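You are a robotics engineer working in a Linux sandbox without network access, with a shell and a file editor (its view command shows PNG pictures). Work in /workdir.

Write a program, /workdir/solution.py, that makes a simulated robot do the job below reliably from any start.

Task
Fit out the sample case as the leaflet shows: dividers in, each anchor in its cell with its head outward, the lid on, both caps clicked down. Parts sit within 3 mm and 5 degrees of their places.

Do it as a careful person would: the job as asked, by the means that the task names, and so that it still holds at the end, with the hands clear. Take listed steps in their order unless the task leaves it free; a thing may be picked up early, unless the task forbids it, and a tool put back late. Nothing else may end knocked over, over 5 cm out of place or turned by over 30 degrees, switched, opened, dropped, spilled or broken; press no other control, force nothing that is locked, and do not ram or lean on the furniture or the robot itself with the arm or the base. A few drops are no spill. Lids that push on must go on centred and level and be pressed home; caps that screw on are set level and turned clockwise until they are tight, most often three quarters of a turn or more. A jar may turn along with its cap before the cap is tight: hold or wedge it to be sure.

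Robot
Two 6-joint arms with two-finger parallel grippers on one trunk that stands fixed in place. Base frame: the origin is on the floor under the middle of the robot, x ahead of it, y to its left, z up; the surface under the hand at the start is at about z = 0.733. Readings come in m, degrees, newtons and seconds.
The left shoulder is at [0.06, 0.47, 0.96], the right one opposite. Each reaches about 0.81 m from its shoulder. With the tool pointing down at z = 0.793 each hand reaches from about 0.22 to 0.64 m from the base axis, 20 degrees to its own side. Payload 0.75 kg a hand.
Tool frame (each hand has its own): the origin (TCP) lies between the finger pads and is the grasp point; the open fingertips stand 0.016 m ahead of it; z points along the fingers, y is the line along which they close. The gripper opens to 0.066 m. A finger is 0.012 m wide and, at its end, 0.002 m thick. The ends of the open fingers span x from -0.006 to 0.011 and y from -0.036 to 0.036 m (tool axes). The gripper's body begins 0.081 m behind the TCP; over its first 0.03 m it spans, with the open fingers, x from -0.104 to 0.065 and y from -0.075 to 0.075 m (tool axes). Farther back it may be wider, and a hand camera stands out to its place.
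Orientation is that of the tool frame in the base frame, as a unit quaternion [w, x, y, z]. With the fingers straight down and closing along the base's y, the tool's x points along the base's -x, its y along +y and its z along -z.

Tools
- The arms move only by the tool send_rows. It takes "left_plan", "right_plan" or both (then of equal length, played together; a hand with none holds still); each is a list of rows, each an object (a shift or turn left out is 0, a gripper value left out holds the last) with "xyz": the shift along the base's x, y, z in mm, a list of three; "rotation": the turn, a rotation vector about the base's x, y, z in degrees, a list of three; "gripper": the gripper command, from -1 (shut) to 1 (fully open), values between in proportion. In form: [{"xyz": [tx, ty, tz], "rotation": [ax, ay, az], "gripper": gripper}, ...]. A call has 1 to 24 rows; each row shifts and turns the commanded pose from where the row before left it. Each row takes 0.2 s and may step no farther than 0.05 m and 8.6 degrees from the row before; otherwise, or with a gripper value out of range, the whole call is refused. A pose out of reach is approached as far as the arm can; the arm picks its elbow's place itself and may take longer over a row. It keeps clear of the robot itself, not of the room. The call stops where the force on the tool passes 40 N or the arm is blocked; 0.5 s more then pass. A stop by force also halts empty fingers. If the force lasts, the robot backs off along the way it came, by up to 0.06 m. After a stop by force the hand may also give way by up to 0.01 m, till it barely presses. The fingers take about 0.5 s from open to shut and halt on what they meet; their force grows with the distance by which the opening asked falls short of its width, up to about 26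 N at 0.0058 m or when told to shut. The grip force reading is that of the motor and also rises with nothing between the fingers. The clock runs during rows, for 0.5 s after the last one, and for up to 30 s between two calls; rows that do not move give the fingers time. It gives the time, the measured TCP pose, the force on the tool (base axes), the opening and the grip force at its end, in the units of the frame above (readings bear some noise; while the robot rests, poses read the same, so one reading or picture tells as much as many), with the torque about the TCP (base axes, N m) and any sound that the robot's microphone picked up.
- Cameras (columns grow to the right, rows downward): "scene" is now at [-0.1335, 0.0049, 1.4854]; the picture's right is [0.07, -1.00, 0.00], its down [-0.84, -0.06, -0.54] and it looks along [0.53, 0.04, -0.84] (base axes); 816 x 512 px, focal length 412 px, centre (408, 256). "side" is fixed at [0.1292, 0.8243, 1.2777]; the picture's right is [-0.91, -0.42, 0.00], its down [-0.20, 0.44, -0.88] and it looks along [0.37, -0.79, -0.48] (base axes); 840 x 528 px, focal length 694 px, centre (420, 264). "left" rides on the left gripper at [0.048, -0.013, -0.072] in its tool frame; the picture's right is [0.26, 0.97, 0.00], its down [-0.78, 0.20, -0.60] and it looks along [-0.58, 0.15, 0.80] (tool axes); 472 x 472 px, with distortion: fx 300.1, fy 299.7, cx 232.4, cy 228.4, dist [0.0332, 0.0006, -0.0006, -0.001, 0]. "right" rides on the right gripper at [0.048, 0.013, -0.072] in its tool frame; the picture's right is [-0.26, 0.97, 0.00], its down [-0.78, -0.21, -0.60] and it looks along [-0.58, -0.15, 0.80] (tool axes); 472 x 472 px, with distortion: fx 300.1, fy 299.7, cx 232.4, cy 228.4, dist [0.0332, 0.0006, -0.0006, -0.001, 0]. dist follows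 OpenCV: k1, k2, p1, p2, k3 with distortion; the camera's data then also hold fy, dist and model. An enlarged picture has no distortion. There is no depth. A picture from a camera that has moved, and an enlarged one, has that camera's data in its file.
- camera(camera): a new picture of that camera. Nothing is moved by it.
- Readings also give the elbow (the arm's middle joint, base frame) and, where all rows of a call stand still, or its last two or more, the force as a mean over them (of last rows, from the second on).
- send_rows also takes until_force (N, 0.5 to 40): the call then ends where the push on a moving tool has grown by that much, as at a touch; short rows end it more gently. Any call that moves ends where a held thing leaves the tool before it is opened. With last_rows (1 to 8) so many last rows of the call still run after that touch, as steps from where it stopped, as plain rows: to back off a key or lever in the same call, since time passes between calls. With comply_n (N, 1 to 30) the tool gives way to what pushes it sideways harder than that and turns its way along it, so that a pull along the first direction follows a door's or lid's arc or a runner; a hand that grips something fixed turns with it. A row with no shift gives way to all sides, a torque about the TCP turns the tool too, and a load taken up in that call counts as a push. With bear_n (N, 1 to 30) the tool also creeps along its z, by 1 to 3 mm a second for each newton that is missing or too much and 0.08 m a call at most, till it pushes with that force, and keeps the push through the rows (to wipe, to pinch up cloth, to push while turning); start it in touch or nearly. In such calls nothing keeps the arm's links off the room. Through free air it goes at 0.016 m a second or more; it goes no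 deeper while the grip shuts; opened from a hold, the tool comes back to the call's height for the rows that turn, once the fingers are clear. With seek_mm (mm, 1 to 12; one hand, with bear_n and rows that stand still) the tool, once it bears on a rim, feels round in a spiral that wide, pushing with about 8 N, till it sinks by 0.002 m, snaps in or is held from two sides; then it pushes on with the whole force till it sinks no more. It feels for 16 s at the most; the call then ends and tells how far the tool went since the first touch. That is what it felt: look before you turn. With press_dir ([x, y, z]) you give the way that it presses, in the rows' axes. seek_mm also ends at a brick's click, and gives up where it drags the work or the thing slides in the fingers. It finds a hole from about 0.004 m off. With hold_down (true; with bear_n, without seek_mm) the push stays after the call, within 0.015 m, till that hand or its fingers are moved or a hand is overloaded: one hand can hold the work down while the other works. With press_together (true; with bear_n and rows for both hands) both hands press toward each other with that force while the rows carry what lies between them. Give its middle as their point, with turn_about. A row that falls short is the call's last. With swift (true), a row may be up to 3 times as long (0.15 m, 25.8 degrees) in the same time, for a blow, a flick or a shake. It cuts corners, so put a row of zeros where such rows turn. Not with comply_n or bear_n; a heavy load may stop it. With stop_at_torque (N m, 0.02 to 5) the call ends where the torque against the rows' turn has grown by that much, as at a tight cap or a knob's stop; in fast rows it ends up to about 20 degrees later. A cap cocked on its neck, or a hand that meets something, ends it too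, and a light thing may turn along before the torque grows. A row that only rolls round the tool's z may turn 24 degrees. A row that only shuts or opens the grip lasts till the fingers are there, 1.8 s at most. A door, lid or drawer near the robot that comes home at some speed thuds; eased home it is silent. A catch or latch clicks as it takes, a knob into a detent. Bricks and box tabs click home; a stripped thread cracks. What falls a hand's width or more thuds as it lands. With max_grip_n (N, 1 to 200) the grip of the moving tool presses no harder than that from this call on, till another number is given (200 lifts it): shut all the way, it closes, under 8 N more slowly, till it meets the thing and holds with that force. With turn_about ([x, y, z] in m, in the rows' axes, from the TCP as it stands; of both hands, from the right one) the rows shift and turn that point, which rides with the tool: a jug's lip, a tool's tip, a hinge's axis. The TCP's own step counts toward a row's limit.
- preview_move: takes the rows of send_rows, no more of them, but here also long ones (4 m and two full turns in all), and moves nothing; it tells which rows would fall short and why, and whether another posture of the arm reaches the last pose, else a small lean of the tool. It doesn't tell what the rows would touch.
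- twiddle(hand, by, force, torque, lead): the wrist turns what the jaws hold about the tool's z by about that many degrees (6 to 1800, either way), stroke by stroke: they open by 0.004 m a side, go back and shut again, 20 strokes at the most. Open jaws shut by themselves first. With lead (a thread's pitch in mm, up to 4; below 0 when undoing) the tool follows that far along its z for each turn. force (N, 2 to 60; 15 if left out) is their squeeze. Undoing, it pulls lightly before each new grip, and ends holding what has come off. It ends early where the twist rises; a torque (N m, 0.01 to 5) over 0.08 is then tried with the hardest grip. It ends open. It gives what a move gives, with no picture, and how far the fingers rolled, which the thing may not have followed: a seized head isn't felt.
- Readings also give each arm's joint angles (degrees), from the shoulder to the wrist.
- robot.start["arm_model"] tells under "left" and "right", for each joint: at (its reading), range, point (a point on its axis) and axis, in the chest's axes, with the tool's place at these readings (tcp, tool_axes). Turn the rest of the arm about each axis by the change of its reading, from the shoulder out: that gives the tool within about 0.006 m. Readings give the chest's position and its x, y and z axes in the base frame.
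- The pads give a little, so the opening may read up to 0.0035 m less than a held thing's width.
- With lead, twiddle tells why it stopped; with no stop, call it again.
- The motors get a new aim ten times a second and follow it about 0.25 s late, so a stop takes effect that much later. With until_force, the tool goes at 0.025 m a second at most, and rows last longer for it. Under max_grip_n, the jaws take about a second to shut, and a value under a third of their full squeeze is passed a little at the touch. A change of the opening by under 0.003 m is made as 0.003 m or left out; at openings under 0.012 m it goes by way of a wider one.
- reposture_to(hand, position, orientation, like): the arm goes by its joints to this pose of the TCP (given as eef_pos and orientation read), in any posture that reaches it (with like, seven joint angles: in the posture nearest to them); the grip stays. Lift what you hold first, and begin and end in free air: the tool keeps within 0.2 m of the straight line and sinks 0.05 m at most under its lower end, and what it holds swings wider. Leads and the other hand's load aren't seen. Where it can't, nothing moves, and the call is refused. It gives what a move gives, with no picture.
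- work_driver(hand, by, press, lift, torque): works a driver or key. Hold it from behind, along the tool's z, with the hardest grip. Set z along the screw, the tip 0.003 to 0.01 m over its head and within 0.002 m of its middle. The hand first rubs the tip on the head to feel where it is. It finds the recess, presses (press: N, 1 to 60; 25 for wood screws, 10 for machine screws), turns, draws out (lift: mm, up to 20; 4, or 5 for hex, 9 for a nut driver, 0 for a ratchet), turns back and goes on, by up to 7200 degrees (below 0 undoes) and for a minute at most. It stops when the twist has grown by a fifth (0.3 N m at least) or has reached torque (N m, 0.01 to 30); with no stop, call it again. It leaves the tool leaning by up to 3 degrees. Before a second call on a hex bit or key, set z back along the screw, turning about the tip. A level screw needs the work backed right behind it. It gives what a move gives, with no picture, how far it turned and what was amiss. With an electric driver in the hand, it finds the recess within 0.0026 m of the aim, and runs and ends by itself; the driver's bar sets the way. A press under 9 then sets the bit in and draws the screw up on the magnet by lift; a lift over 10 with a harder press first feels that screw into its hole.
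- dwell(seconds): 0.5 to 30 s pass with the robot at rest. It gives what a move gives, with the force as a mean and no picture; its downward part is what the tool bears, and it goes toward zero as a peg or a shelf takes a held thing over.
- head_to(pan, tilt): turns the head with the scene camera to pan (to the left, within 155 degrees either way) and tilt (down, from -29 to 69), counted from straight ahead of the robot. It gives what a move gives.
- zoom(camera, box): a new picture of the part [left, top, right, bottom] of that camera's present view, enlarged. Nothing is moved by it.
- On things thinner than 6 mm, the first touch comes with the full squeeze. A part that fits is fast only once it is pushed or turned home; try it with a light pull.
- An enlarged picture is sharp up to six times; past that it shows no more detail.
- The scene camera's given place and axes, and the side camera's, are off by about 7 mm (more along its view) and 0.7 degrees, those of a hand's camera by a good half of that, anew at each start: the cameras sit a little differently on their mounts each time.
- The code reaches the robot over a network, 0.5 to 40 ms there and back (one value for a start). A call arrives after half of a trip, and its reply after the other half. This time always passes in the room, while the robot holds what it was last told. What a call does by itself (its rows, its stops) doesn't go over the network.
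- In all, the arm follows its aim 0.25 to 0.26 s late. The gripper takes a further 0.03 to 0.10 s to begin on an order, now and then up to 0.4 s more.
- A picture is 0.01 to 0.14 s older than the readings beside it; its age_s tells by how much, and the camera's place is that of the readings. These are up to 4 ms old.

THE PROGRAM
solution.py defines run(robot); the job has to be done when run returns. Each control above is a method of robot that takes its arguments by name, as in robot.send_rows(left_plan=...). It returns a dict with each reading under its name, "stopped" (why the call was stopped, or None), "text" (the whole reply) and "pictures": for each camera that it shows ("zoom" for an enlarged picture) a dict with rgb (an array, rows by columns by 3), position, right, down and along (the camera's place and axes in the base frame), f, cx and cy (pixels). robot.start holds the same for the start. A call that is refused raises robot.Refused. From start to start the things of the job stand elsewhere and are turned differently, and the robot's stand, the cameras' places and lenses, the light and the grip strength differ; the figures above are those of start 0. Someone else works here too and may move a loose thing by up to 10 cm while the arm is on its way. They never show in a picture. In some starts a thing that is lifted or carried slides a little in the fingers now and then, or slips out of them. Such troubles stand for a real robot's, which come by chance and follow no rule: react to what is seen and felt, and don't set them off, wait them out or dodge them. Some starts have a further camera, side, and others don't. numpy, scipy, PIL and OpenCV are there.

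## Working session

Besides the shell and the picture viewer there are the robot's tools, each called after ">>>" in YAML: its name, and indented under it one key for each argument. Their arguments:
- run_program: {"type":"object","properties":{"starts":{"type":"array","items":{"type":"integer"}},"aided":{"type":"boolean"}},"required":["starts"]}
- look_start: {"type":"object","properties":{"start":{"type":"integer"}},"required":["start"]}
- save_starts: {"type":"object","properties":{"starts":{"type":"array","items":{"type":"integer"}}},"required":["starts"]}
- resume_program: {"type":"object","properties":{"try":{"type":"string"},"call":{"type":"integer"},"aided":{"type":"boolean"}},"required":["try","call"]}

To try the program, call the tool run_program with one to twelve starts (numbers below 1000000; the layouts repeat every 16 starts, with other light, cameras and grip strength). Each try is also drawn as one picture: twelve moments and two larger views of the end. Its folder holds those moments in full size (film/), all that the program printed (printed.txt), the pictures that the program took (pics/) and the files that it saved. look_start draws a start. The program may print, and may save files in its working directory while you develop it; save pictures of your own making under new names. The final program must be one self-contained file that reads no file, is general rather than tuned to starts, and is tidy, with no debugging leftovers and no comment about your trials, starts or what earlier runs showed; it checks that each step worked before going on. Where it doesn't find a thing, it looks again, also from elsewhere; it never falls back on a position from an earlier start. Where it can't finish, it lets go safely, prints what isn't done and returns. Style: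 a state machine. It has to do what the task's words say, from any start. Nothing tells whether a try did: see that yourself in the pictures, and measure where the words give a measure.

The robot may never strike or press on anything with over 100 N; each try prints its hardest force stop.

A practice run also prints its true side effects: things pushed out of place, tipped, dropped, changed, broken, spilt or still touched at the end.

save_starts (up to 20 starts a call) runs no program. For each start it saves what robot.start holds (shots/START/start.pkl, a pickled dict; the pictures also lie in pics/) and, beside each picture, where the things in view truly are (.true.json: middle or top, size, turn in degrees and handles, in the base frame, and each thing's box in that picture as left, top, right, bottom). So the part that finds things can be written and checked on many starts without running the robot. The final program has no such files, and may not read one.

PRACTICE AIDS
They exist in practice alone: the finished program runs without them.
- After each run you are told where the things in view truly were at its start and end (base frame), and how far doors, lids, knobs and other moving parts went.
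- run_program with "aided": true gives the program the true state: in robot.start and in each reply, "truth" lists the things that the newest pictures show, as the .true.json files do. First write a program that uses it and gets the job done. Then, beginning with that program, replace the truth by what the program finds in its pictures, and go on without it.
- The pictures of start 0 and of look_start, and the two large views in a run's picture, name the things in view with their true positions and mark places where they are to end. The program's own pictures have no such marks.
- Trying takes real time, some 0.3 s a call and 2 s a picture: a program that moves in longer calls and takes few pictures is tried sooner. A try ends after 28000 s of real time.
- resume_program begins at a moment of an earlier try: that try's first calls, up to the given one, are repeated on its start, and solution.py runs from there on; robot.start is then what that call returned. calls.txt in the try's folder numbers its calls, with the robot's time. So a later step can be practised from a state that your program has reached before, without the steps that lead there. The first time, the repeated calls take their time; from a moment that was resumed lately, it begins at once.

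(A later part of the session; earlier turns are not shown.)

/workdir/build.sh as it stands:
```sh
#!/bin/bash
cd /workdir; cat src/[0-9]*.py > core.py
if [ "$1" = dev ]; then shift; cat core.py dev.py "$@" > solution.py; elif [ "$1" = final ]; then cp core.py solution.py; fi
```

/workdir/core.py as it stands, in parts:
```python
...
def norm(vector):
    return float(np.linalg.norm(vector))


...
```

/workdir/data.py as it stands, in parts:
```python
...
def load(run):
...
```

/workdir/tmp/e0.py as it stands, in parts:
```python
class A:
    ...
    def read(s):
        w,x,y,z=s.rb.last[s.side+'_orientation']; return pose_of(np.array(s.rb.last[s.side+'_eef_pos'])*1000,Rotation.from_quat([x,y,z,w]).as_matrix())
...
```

```bash
cd /workdir && cat tmp/t90.py; cat > tmp/t120.py <<'E'
import pickle,sys,glob,numpy as np
np.set_printoptions(precision=1,suppress=True,linewidth=220)
for d in sorted(sum([glob.glob(f'runs/{r}_*') for r in sys.argv[1:]],[])):
    try: log=pickle.load(open(d+'/log.pkl','rb'))
    except Exception as e: continue
    last={}; pos={}
    pend=None
    for i,(name,args,o) in enumerate([l[:3] for l in log]):
        T={t['name']:t for t in o.get('truth') or []}
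        ch=[]
        for n,t in T.items():
            if 'anchor' in n or 'case' in n:
                s=(np.array(t['centre'])*1000,t['yaw'])
                if n in last:
                    dd=np.linalg.norm((s[0]-last[n][0])[:2]); dy=abs((s[1]-last[n][1]+180)%360-180)
                    if dd>1.5 or dy>8: ch.append((round(dd,1),int(dy)))
                last[n]=s
        if name=='send_rows':
            side='left' if 'left_plan' in args else 'right'
            p=np.array(o[side+'_eef_pos'])*1000
            if 'snap' in str(o.get('heard')):
                rows=args[side+'_plan']
                c=np.cumsum([r.get('xyz',[0,0,0]) for r in rows],0)
                print(d[5:],i,side[0],len(rows),p,p-pos[side],c[np.argmin(c[:,2])],ch)
            pos[side]=p
E
./py tmp/t120.py 065 066 068 069 | cut -c1-190
```

```text
import pickle,sys,glob,re,numpy as np
np.set_printoptions(precision=1,suppress=True,linewidth=220)
nrun=0
for d in sorted(glob.glob('runs/0[3-9]*_start*')):
    try: log=pickle.load(open(d+'/log.pkl','rb'))
    except Exception as e: continue
    lines=[l.rstrip() for l in open(d+'/printed.txt')]
    idx=[(int(l.split()[0]),l) for l in lines if re.match(r' *\d+ +\d+ ',l)]
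    first=[i for i,l in idx if 'SEAT lid' in l]
    if not first: continue
    nrun+=1
    last={}
    for i in range(first[0]-8,len(log)):
        o=log[i][2]; T={t['name']:t for t in o.get('truth') or []}
        ch=[]
        for n,t in T.items():
            if 'anchor' in n or 'case' in n:
                s=np.r_[np.array(t['centre'])*1000,t['yaw']]
                if n in last and np.abs(s-last[n])[:3].max()>0.5: ch.append((n,s-last[n]))
                last[n]=s
        big=[c for c in ch if np.abs(c[1][:3]).max()>1.5]
        if i>=first[0] and (len(ch)>=4 or big):
            ph=[l for j,l in idx if j<=i and re.search('SEAT|CLICKED|ASIDE|ROLLED',l)][-1]
            nx=[l for j,l in idx if j>=i][:1]
            print(d[5:],i,log[i][0],'n',len(ch),'max',max(np.abs(c[1][:3]).max() for c in ch).round(0),'case',[c[1] for c in ch if 'case' in c[0]],'|',ph[10:40],'|',nx[0][10:90] if nx else '')
print(nrun)
065_start197 1132 r 11 [350.9 -83.9 803.4] [-0.5 -0.2 -1.4] [-10.3 -14.6 -22.7] []
065_start197 1193 l 11 [352.2 166.  802. ] [ 0.4  0.6 -0.8] [ -9.    9.  -15.8] []
065_start198 1054 r 11 [352.9 -84.8 797.4] [-0.4 -0.4 -1.2] [-12.2 -11.5 -21.7] []
065_start198 1109 l 11 [328.3 151.1 797.2] [-0.3  0.4 -1.4] [ -8.4  14.2 -16.7] []
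065_start200 1008 r 11 [347.7 -93.4 811.5] [-0.5 -0.2 -1.1] [ -9.2 -12.  -20.7] []
065_start200 1072 l 11 [355.  156.2 811.4] [-0.4  0.5 -1.1] [ -9.8  10.6 -17. ] []
065_start203 1085 r 11 [382.6 -79.3 800.5] [-0.5 -0.3 -1. ] [ -7.2 -14.2 -24.8] []
065_start203 1143 l 11 [387.1 170.6 798.5] [ 0.1  0.6 -1.1] [-10.5   8.5 -18. ] []
065_start210 1263 l 11 [378.7 162.9 796.7] [-1.   0.8 -1.5] [-15.4  14.1 -22.1] []
065_start210 1319 r 11 [380.6 -85.4 796.9] [-0.4 -0.5 -1.3] [ -8.7 -11.9 -23.4] []
065_start212 1171 r 11 [371.1 -97.3 803.4] [-0.2 -0.9 -1.1] [-11.1 -12.6 -23.1] []
065_start212 1226 l 11 [373.7 152.7 801.5] [-0.3  0.5 -1.1] [-11.3   8.1 -17.9] []
065_start217 1060 r 11 [363.3 -94.4 812.1] [-0.5 -0.6 -1.3] [-10.4 -11.4 -22.6] []
065_start217 1114 l 11 [349.2 155.8 812. ] [ 0.   0.7 -1. ] [ -9.   10.1 -16.8] []
065_start218 1158 l 11 [353.7 157.1 800.2] [-0.3  0.6 -1.1] [-10.5  10.5 -16.8] []
065_start218 1235 r 11 [372.6 -86.9 800.8] [ 0.  -0.3 -1.1] [-12.5  -8.4 -22.1] []
065_start222 1136 r 11 [ 364.  -104.9  798.7] [-0.1 -0.6 -1.1] [-12.1  -7.6 -21.1] []
065_start222 1196 l 11 [329.  138.7 799.4] [-0.9  0.2 -1.3] [-11.1  10.8 -16.9] []
065_start224 1311 l 11 [363.1 154.2 812.9] [-0.7  0.3 -1.2] [-13.    7.7 -17.6] []
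065_start224 1371 r 11 [359.7 -85.1 812.7] [-0.5 -0.3 -1.2] [-10.  -11.6 -21.7] []
065_start5011 1090 l 11 [351.7 142.6 808.3] [-1.3 -0.6 -1.3] [-10.5  13.  -18.8] [(np.float64(2.0), 45), (np.float64(2.0), 32), (np.float64(1.4), 18), (np.float64(3.2), 20), (np.float64(3.0)
065_start5011 1152 r 11 [351.3 -95.5 807.5] [ 0.3 -0.6 -1.5] [ -9.9 -10.3 -20.7] []
065_start5171 1063 r 11 [345.1 -90.7 802.2] [-0.3 -0.7 -1.4] [-13.8 -13.2 -23.7] []
065_start5171 1120 l 11 [346.1 142.2 803.2] [-0.8 -0.1 -1.5] [ -8.5  13.7 -17.9] []
066_start300 1058 l 12 [332.4 152.2 799.6] [-2.7  2.6 -5.4] [ -8.7  14.1 -24.4] []
066_start300 1112 r 12 [370.5 -97.3 800.4] [-1.4 -1.9 -4.8] [-12.6 -18.5 -40.2] []
066_start301 1102 l 12 [377.5 162.5 808.3] [-1.5  0.9 -5.2] [-11.8   8.4 -26. ] []
066_start301 1154 r 13 [375.8 -82.4 810.2] [-1.  -1.8 -3.6] [-16.6  -9.3 -33.3] []
066_start302 963 r 13 [339.5 -97.  812.9] [-2.4 -4.1 -6.7] [ -9.3  -9.8 -29.1] []
066_start302 1055 l 12 [350.9 155.  813.7] [-1.7  3.2 -5.6] [-11.6  12.5 -30.5] []
066_start303 1001 r 13 [246.3 -34.2 803.7] [-1.5 -2.4 -4.4] [ -8.5 -15.9 -31.1] []
066_start303 1050 l 13 [439.8 118.5 805.4] [-2.1  1.7 -6.4] [-15.4  10.  -34.7] []
066_start304 1090 r 13 [358.6 -97.9 799.9] [-1.6 -2.3 -4.6] [-11.  -11.7 -29.7] []
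066_start304 1177 l 12 [323.1 145.7 800.5] [ 0.3 -0.4 -4. ] [ -9.4  14.3 -28.8] []
066_start305 995 r 13 [ 349.4 -100.   810.4] [-2.2 -3.1 -6.1] [-12.3 -11.7 -41.1] []
066_start305 1042 l 12 [346.9 159.3 812.7] [-2.3  2.  -5.7] [ -8.7  14.3 -25. ] []
066_start308 1007 r 12 [ 368.3 -102.4  813. ] [-2.4 -1.5 -5.5] [ -7.1 -11.4 -29.8] []
066_start308 1055 l 13 [371.9 152.5 811.5] [-2.2  3.6 -6.3] [-13.4  12.6 -34.4] []
066_start309 1021 l 12 [355.2 168.9 808.6] [-2.   2.  -6.1] [-10.3   9.  -24.3] []
066_start309 1115 r 13 [356.3 -82.7 810.1] [-1.7 -2.6 -7. ] [ -9.3 -16.4 -33.2] []
066_start310 1124 l 13 [342.1 148.4 805.7] [-2.1  3.9 -5.9] [-10.4  13.2 -26.2] []
066_start310 1179 r 12 [365.4 -90.9 805.3] [-1.6 -2.1 -5.2] [-13.3 -11.4 -31. ] []
066_start311 1254 l 12 [334.6 164.7 812. ] [-2.   4.4 -5. ] [ -8.8   8.9 -23.2] []
066_start311 1313 r 13 [350.5 -93.2 811.2] [-2.5 -2.1 -6.4] [ -7.5 -14.9 -30.1] []
068_start312 1012 r 13 [347.8 -94.9 808.5] [-1.5 -2.7 -5.8] [-10.8 -10.1 -29.4] []
068_start312 1063 l 12 [351.9 154.5 808.3] [-1.1  2.1 -5.1] [ -9.9   9.9 -25.5] []
068_start314 1067 l 13 [350.9 159.3 805.5] [-0.7  1.2 -5.9] [-14.7  18.2 -34. ] []
068_start314 1151 r 12 [365.2 -93.9 806.3] [-1.2 -2.8 -5.1] [-12.7  -9.4 -30.3] []
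068_start315 1010 r 13 [369.8 -89.4 798.8] [-3.6 -1.4 -5.5] [ -9.1 -18.8 -43.9] []
068_start315 1058 l 12 [370.8 171.1 795.1] [-1.6  3.7 -5.4] [ -9.7   9.5 -25. ] []
068_start316 1042 l 12 [359.8 160.3 797.5] [-2.   2.8 -5.9] [-12.3   9.2 -25.4] []
068_start316 1099 r 13 [348.7 -83.3 798.7] [-0.5 -2.2 -6.1] [-14.6 -14.6 -33.7] []
068_start317 1077 r 13 [368.6 -89.8 806.8] [-1.2 -3.7 -5.4] [-14.2 -11.2 -32.2] []
068_start317 1128 l 13 [369.9 159.6 806.9] [-3.   3.  -7.1] [-11.8   8.4 -26.6] []
068_start318 1059 l 13 [332.9 138.3 813.9] [-0.4  3.8 -4.7] [-11.5  11.5 -26.5] []
068_start318 1118 r 13 [ 373.5 -110.7  812.2] [ 1.2 -2.3 -5.9] [-12.3  -6.7 -29.8] []
068_start319 1450 r 13 [255.4  -8.1 804.6] [ 0.2 -1.4 -2.7] [-11.9 -15.5 -44.5] []
068_start319 1526 l 13 [479.   98.5 803.8] [-0.3  0.2 -7.5] [-14.5  11.2 -39.7] []
068_start320 1141 l 13 [359.8 160.1 803. ] [-2.4  2.6 -4.9] [-14.1  16.7 -34.5] []
068_start320 1195 r 12 [349.4 -84.4 802. ] [-1.1 -3.6 -5.5] [-11.5 -11.4 -30.4] []
068_start321 1136 l 12 [354.6 158.  809.9] [-1.8  0.9 -4.4] [-12.5  16.6 -28.8] []
068_start321 1187 r 12 [349.7 -98.2 807.9] [-0.1 -3.6 -5. ] [-11.6  -8.3 -28.7] []
068_start322 1180 l 12 [378.9 168.5 804.7] [-1.8  2.9 -4.8] [-18.4   7.3 -37.2] []
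068_start322 1241 r 13 [346.8 -83.1 807.8] [-1.8 -2.6 -5.5] [ -9.3 -14.9 -31.3] []
069_start313 1077 l 13 [329.7 151.6 801.6] [-1.9  2.5 -5.9] [-11.6   9.4 -24.2] []
069_start313 1144 r 12 [347.3 -97.1 801.7] [-2.  -3.5 -5.9] [-14.4 -14.2 -33. ] []
069_start324 1119 r 12 [ 372.2 -100.   798.6] [-2.1 -1.  -3.4] [-10.3 -17.1 -33.8] []
069_start324 1171 l 13 [371.7 153.3 794.7] [-0.1  3.1 -5.5] [-10.8   9.4 -26.2] []
069_start325 1072 r 12 [350.1 -86.3 808.7] [-1.  -2.4 -4.2] [-11.3 -15.  -36.1] []
069_start325 1126 l 12 [350.8 171.6 806.8] [ 0.1  1.3 -4.7] [-10.1  10.6 -24. ] []
069_start326 1031 l 13 [336.3 148.2 802.9] [-1.6  1.9 -5.7] [-16.2  20.2 -39.4] []
069_start326 1092 r 12 [358.8 -93.9 803.5] [-1.7 -2.9 -4.1] [-15.4 -15.3 -33.8] [(np.float64(1.0), 90), (np.float64(4.1), 63), (np.float64(3.2), 2), (np.float64(2.2), 2), (np.float64(1.4), 4
069_start327 1148 l 12 [339.3 165.6 800.6] [-3.4  5.2 -4.9] [-10.6   8.4 -23.7] []
069_start327 1211 r 13 [360.7 -90.4 799.7] [-1.6 -0.7 -6.1] [-12.1 -20.2 -44.7] []
069_start328 1053 r 13 [353.3 -92.3 801.8] [-1.4 -2.4 -5.7] [-11.1 -15.6 -41.8] []
069_start328 1103 l 12 [356.2 159.3 801.3] [-1.9  2.7 -4.6] [-10.9   9.7 -25.2] []
069_start329 1198 l 12 [350.5 144.4 803.2] [-1.5  1.9 -5.4] [ -8.1  10.9 -25.6] []
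069_start329 1262 r 13 [ 360.5 -107.3  803.1] [-0.2 -3.4 -5.8] [-17.1 -13.  -41.4] []
069_start330 1008 l 13 [335.4 162.4 806. ] [-1.7 -0.1 -5.3] [-11.3  15.  -34. ] []
069_start330 1093 r 12 [352.6 -91.4 804.7] [-0.4 -3.  -5.8] [-14.2  -9.7 -35.9] []
069_start331 1034 r 12 [375.2 -89.4 804.2] [-1.8 -2.3 -5.3] [-11.  -12.6 -37.5] []
069_start331 1081 l 12 [378.6 166.9 802.1] [-2.6  2.9 -5.8] [-11.7   8.4 -25.8] []
069_start332 1031 l 12 [325.2 145.1 796.4] [-2.1  3.  -5. ] [-11.5  10.4 -24.2] []
069_start332 1090 r 13 [ 365.  -101.3  797.6] [-1.4 -1.9 -5.9] [-11.3 -13.4 -30.1] []
069_start334 967 r 13 [ 373.5 -114.6  806.9] [-1.2 -4.  -7.4] [-12.3  -7.6 -29.5] []
069_start334 1049 l 12 [338.4 139.1 809.1] [-1.8  2.6 -4.6] [-11.7  18.6 -29.4] []
069_start338 1159 l 12 [372.9 157.4 802.9] [-1.2  2.4 -3.1] [-15.7   6.2 -26.2] []
069_start338 1217 r 12 [372.8 -95.  801. ] [-2.2 -2.3 -6.1] [-11.2 -15.5 -33. ] []
```

```bash
cd /workdir && ./build.sh && cat > tmp/unused.py <<'E'
import ast,re,collections
src=open('core.py').read(); t=ast.parse(src)
words=collections.Counter(re.findall(r'[A-Za-z_]\w*',re.sub(r'""".*?"""|#[^\n]*','',src,flags=re.S)))
names=set()
for n in ast.walk(t):
    if isinstance(n,(ast.FunctionDef,ast.ClassDef)): names.add(n.name)
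    if isinstance(n,ast.Name) and isinstance(n.ctx,ast.Store): names.add(n.id)
    if isinstance(n,ast.Attribute) and isinstance(n.ctx,ast.Store): names.add(n.attr)
    if isinstance(n,ast.arg): names.add(n.arg)
    if isinstance(n,ast.alias): names.add((n.asname or n.name).split('.')[0])
print([n for n in names if words[n]<2])
loads=collections.Counter(n.attr for n in ast.walk(t) if isinstance(n,ast.Attribute) and isinstance(n.ctx,ast.Load))
print('attrs never read',{n.attr for n in ast.walk(t) if isinstance(n,ast.Attribute) and isinstance(n.ctx,ast.Store) and not loads[n.attr]})
for f in ast.walk(t):
    if isinstance(f,ast.FunctionDef):
        used={n.id for n in ast.walk(f) if isinstance(n,ast.Name) and isinstance(n.ctx,ast.Load)}
        st={n.id for n in ast.walk(f) if isinstance(n,ast.Name) and isinstance(n.ctx,ast.Store)}|{a.arg for a in f.args.args}
        un=st-used-{'self','_'}
        if un: print(f.name,f.lineno,un)
print(max(len(l) for l in src.split('\n')))
print([ (f.name,f.end_lineno-f.lineno) for f in ast.walk(t) if isinstance(f,ast.FunctionDef) and f.end_lineno-f.lineno>35])
E
./py tmp/unused.py; grep -nE "print|open\(|truth|import |start [0-9]|trial|debug|TODO" core.py
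```

```text
[]
attrs never read {'__doc__'}
grasps 1294 {'final'}
suits 1298 {'hand', 'leeway'}
hand_for 1305 {'final'}
grasps 1318 {'final'}
grasps 1364 {'final'}
grasps 1468 {'final'}
120
[]
7:import collections
8:import contextlib
9:import copy
10:import itertools
12:import cv2
13:import numpy as np
14:from scipy.linalg import block_diag
15:from scipy.optimize import linear_sum_assignment
16:from scipy.spatial import ConvexHull
17:from scipy.spatial.transform import Rotation
1986:        footprint = box(np.linspace(-length, length, 7), np.linspace(-width, width, 7), [0])
1989:            covered = spots[:, None] + apply(heading, footprint)[:, :2]
2460:                print(f"Setback: {setback}.")
2463:                print(f"Giving up: {stuck}.")
2683:        print(f"Not done: {', '.join(faults)}." if faults else "The case is fitted out and closed.")
```

```bash
cd /workdir && cat src/10_head.py; ./py tmp/t82.py 069_start332 535 560 | cut -c1-250; grep -nE "^ *5[3-6][0-9] " runs/069_start332/printed.txt | cut -c1-170
```

```text
"""Fits out the anchor sample case: dividers, anchors, lid and caps.

Every part has a small solid model. Its outline is fitted to the camera pictures, which gives the poses of
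the parts and of the hands in one table-level frame. The soft arms are steered by those poses.
Lengths are in mm; angles are in radians unless a name or docstring says degrees.
"""
import collections
import contextlib
import copy
import itertools

import cv2
import numpy as np
from scipy.linalg import block_diag
from scipy.optimize import linear_sum_assignment
from scipy.spatial import ConvexHull
from scipy.spatial.transform import Rotation

# ---------------------------------------------------------------------------------------------- poses

DEG = np.pi / 180
UP = np.array([0.0, 0.0, 1.0])


def pose_of(position=(0, 0, 0), axes=None):
    pose = np.eye(4)
    pose[:3, 3] = position
    if axes is not None:
        pose[:3, :3] = axes
    return pose


def shift(x=0.0, y=0.0, z=0.0):
    return pose_of((x, y, z))


def rotation(vector):
    return cv2.Rodrigues(np.array(vector, float))[0]


def turn(x=0.0, y=0.0, z=0.0):
    return pose_of(axes=rotation((x, y, z)))


def rotvec(axes):
    return Rotation.from_matrix(axes[:3, :3]).as_rotvec()


def inverse(pose):
    return pose_of(-pose[:3, :3].T @ pose[:3, 3], pose[:3, :3].T)


def apply(pose, points):
    return np.asarray(points, float) @ pose[:3, :3].T + pose[:3, 3]


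def difference(goal, pose):
    """The shift and the turn, both in the outer axes, that take pose to goal."""
    return np.r_[goal[:3, 3] - pose[:3, 3], rotvec(goal[:3, :3] @ pose[:3, :3].T)]


def moved(pose, step):
    """The counterpart of difference: moved(pose, difference(goal, pose)) is goal."""
    return pose_of(pose[:3, 3] + step[:3], rotation(step[3:]) @ pose[:3, :3])


def raised(pose, height):
    return shift(z=height) @ pose


def backed(hand, height):
    """A hand's pose, raised by way of the gap between its fingers, so that neither sweeps through what lies there."""
    way = UP - hand[:3, 1] * hand[2, 1]
    return shift(*way * height / way[2]) @ hand


def bearing(vector):
    return np.arctan2(vector[1], vector[0])


def yaw_of(pose):
    return bearing(pose[:2, 0])


def roll_of(pose):
    return np.arctan2(pose[2, 1], pose[2, 2])


def flat(pose):
    """The pose, let down level onto the table."""
    return shift(*pose[:2, 3]) @ turn(z=yaw_of(pose))


def wrap(angle):
    return (angle + np.pi) % (2 * np.pi) - np.pi


def norm(vector):
    return float(np.linalg.norm(vector))


def unit(vector):
    return np.asarray(vector, float) / max(norm(vector), 1e-12)


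def first(entry):
    return entry[0]


def spread(x=0.0, y=0.0, z=0.0, rx=0.0, ry=0.0, rz=0.0):
    """Standard deviations or tolerances of a pose, given in mm and degrees."""
    return np.array([x, y, z, rx * DEG, ry * DEG, rz * DEG])


class Frame:
    """A pose that is counted from a parent frame, or from the table if it has none."""

    def __init__(self, pose=None, parent=None):
        self.pose = np.eye(4) if pose is None else pose
        self.parent = parent

    def world(self):
        return self.pose if self.parent is None else self.parent.world() @ self.pose

    def place(self, world, parent=None):
        self.parent = parent
        self.pose = world if parent is None else inverse(parent.world()) @ world

    @contextlib.contextmanager
    def imagined_at(self, world):
        pose, parent = self.pose, self.parent
        self.place(world)
        yield
        self.pose, self.parent = pose, parent

    def level_axes(self):
        """Takes a small shift and turn in the frame's own axes to a step, as nudge takes it."""
        world = self.world()
        axes = (turn(z=-yaw_of(world)) @ world)[:3, :3]
        return block_diag(axes, np.linalg.inv(np.column_stack([[1, 0, 0], axes[1], axes[2]])))

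    def nudge(self, step):
        """Shifts the frame ahead, to its left and straight up, and changes its roll, pitch and yaw."""
        world = self.world()
        level = turn(z=yaw_of(world))[:3, :3]
        self.place(moved(world, np.r_[level @ step[:3], level @ [0, *step[4:]]]) @ turn(x=step[3]), self.parent)

    def lineage(self):
        return [self] + ([] if self.parent is None else self.parent.lineage())


536 l 6 [375.2  67.3 794.1] [0.4, -1.5, 2.7] None {} [('gold hook', (374, 85, 782), 8.0, 85)]
543 l 9 [374.3  68.1 759.8] [-1.7, 2.4, 2.5] None {} [('gold hook', (373, 86, 748), 8.0, 85)]
544 l 4 [374.8  69.2 759.9] [2.3, -3.6, -5.3] None {} [('gold hook', (374, 87, 747), 8.0, 85)]
545 l 4 [375.1  67.5 760. ] [1.9, -2.3, -6.8] None {} [('gold hook', (374, 85, 748), 9.0, 85)]
546 l 4 [375.8  68.1 761.2] [7.8, -10.1, -5.9] None {} [('gold hook', (375, 86, 749), 9.0, 85)]
550 l 2 [376.4  67.8 763.1] [-1.7, 0.8, -0.1] None {} [('case', (347, 25, 747), -82.0, 0), ('gold hook', (373, 85, 739), 9.0, 85), ('gold eye', (410, 90, 739), 127.0, 85)]
551 l 8 [379.5  63.2 806.7] [0.6, -0.6, -5.5] None {} [('gold hook', (375, 86, 739), 9.0, 85)]
552 l 21 [ 297.8  509.3 1035.3] [0.5, -2.0, -6.2] None {} []
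350: 530  720   go [445. 418.  47.] miss [-1.8 -0.4 -1.3 -0.1  0.1 -0. ]
351: 531  722   go [443. 417. 111.] miss [-2.5  0.3  0.3  0.1  0.1  0.1]
352: 532  726   go [374.  78. 111.] miss [-1.1  0.5  0.3  0.4 -0.  -0. ]
353: 535  726 look l gold hook anchor 0.95 0.90 0.93 0.93 0.84 1.00 dh [ 0.6 -0.7 -1.   0.6 -0.2 -0.3] grip [-0.3 -0.2  0.1  0.2 -0.2  0. ]
354: 536  731   go [374.  78.  70.] miss [-0.1 -0.2  0.6  0.3 -0.  -0. ]
355: 539  731 look l gold hook anchor 0.93 0.89 0.94 0.90 0.87 1.00 dh [-0.2 -0.3  0.3 -0.  -0.  -0. ] grip [-0.1 -0.3 -0.1  0.4 -0.5  0. ]
356: 542  731 look l gold hook anchor 0.93 0.89 0.94 0.90 0.80 1.00 dh [ 0. -0.  0.  0.  0. -0.] grip [-0.1 -0.3 -0.1  0.4 -0.4  0.1]
357: 543  740   go [374.  78.  39.] miss [-1.3  0.3 -2.   0.3  0.2 -0.2]
358: 544  741   go [374.  78.  39.] miss [-0.8  1.4 -1.9  0.3  0.2 -0.1]
359: 545  743   go [374.  78.  39.] miss [-0.5 -0.3 -1.8 -0.1  0.3  0.1]
360: 546  744   go [374.  78.  39.] miss [ 0.2  0.3 -0.7  0.   0.   0. ]
361: 549  744 look l gold hook anchor 0.88 0.89 0.93 0.86 0.89 0.40 dh [ 0.   0.2  0.2  0.2 -0.   0.1] grip [-0.3  0.  -0.   0.3 -0.5  0.1]
362: 550  748    STOPPED stopped in row 2 (left hand): the force on the tool passed its limit at 40 N (the readings are from after the stop); the commanded pose is now th
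364: 551  750   go [375.  78.  76.] miss [ 3.3 -4.5  8.6 -1.1 -0.7  0.2]
365: 552  755   go [290. 520. 300.] miss [ 4.  -4.9 12.8 -1.  -1.2 -0.2]
366: 561  755 INSPECT x [-0.2  0.7] y [-0.   1.3] not seated ['gold dome anchor', 'gold stud anchor', 'gold countersunk anchor', 'silver eye anchor']
367: 561  755    TRUE x [-0.6 -1.5] y [-0.6  0.2]
368: 561  755 SURVEY missing [] case [344.  34.] -81 True -82.0
369: 561  755 SEAT gold dome anchor left [4. 0.] roll -0
370: 562  763   go [293. 515. 312.] miss [ 0.4 -1.3  2.3 -0.2 -0.5 -0. ]
371: 564  771   go [530. 371.  54.] miss [-1.7  0.8 -1.1  0.1 -0.2  0.1]
372: 566  771 look l gold dome anchor 0.83 0.93 0.00 0.93 0.98 0.00 dh [-0.4  0.5  1.5 -0.2  0.1 -0.1]
373: 567  774   go [530. 371.  22.] miss [-0.8  0.7 -0.9 -0.4 -0.3  0.4]
374: 568  775   go [530. 371.  22.] miss [ 0.5  0.3 -0.5 -0.  -0.   0.1]
```

```bash
cd /workdir && ./build.sh final && cp solution.py tmp/final_v1.py && ./py -c "import ast;ast.parse(open('solution.py').read())" && wc solution.py && tail -5 solution.py
```

```text
  2687  15846 134098 solution.py
        print(f"Not done: {', '.join(faults)}." if faults else "The case is fitted out and closed.")


def run(robot):
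    Job(robot).run()
```

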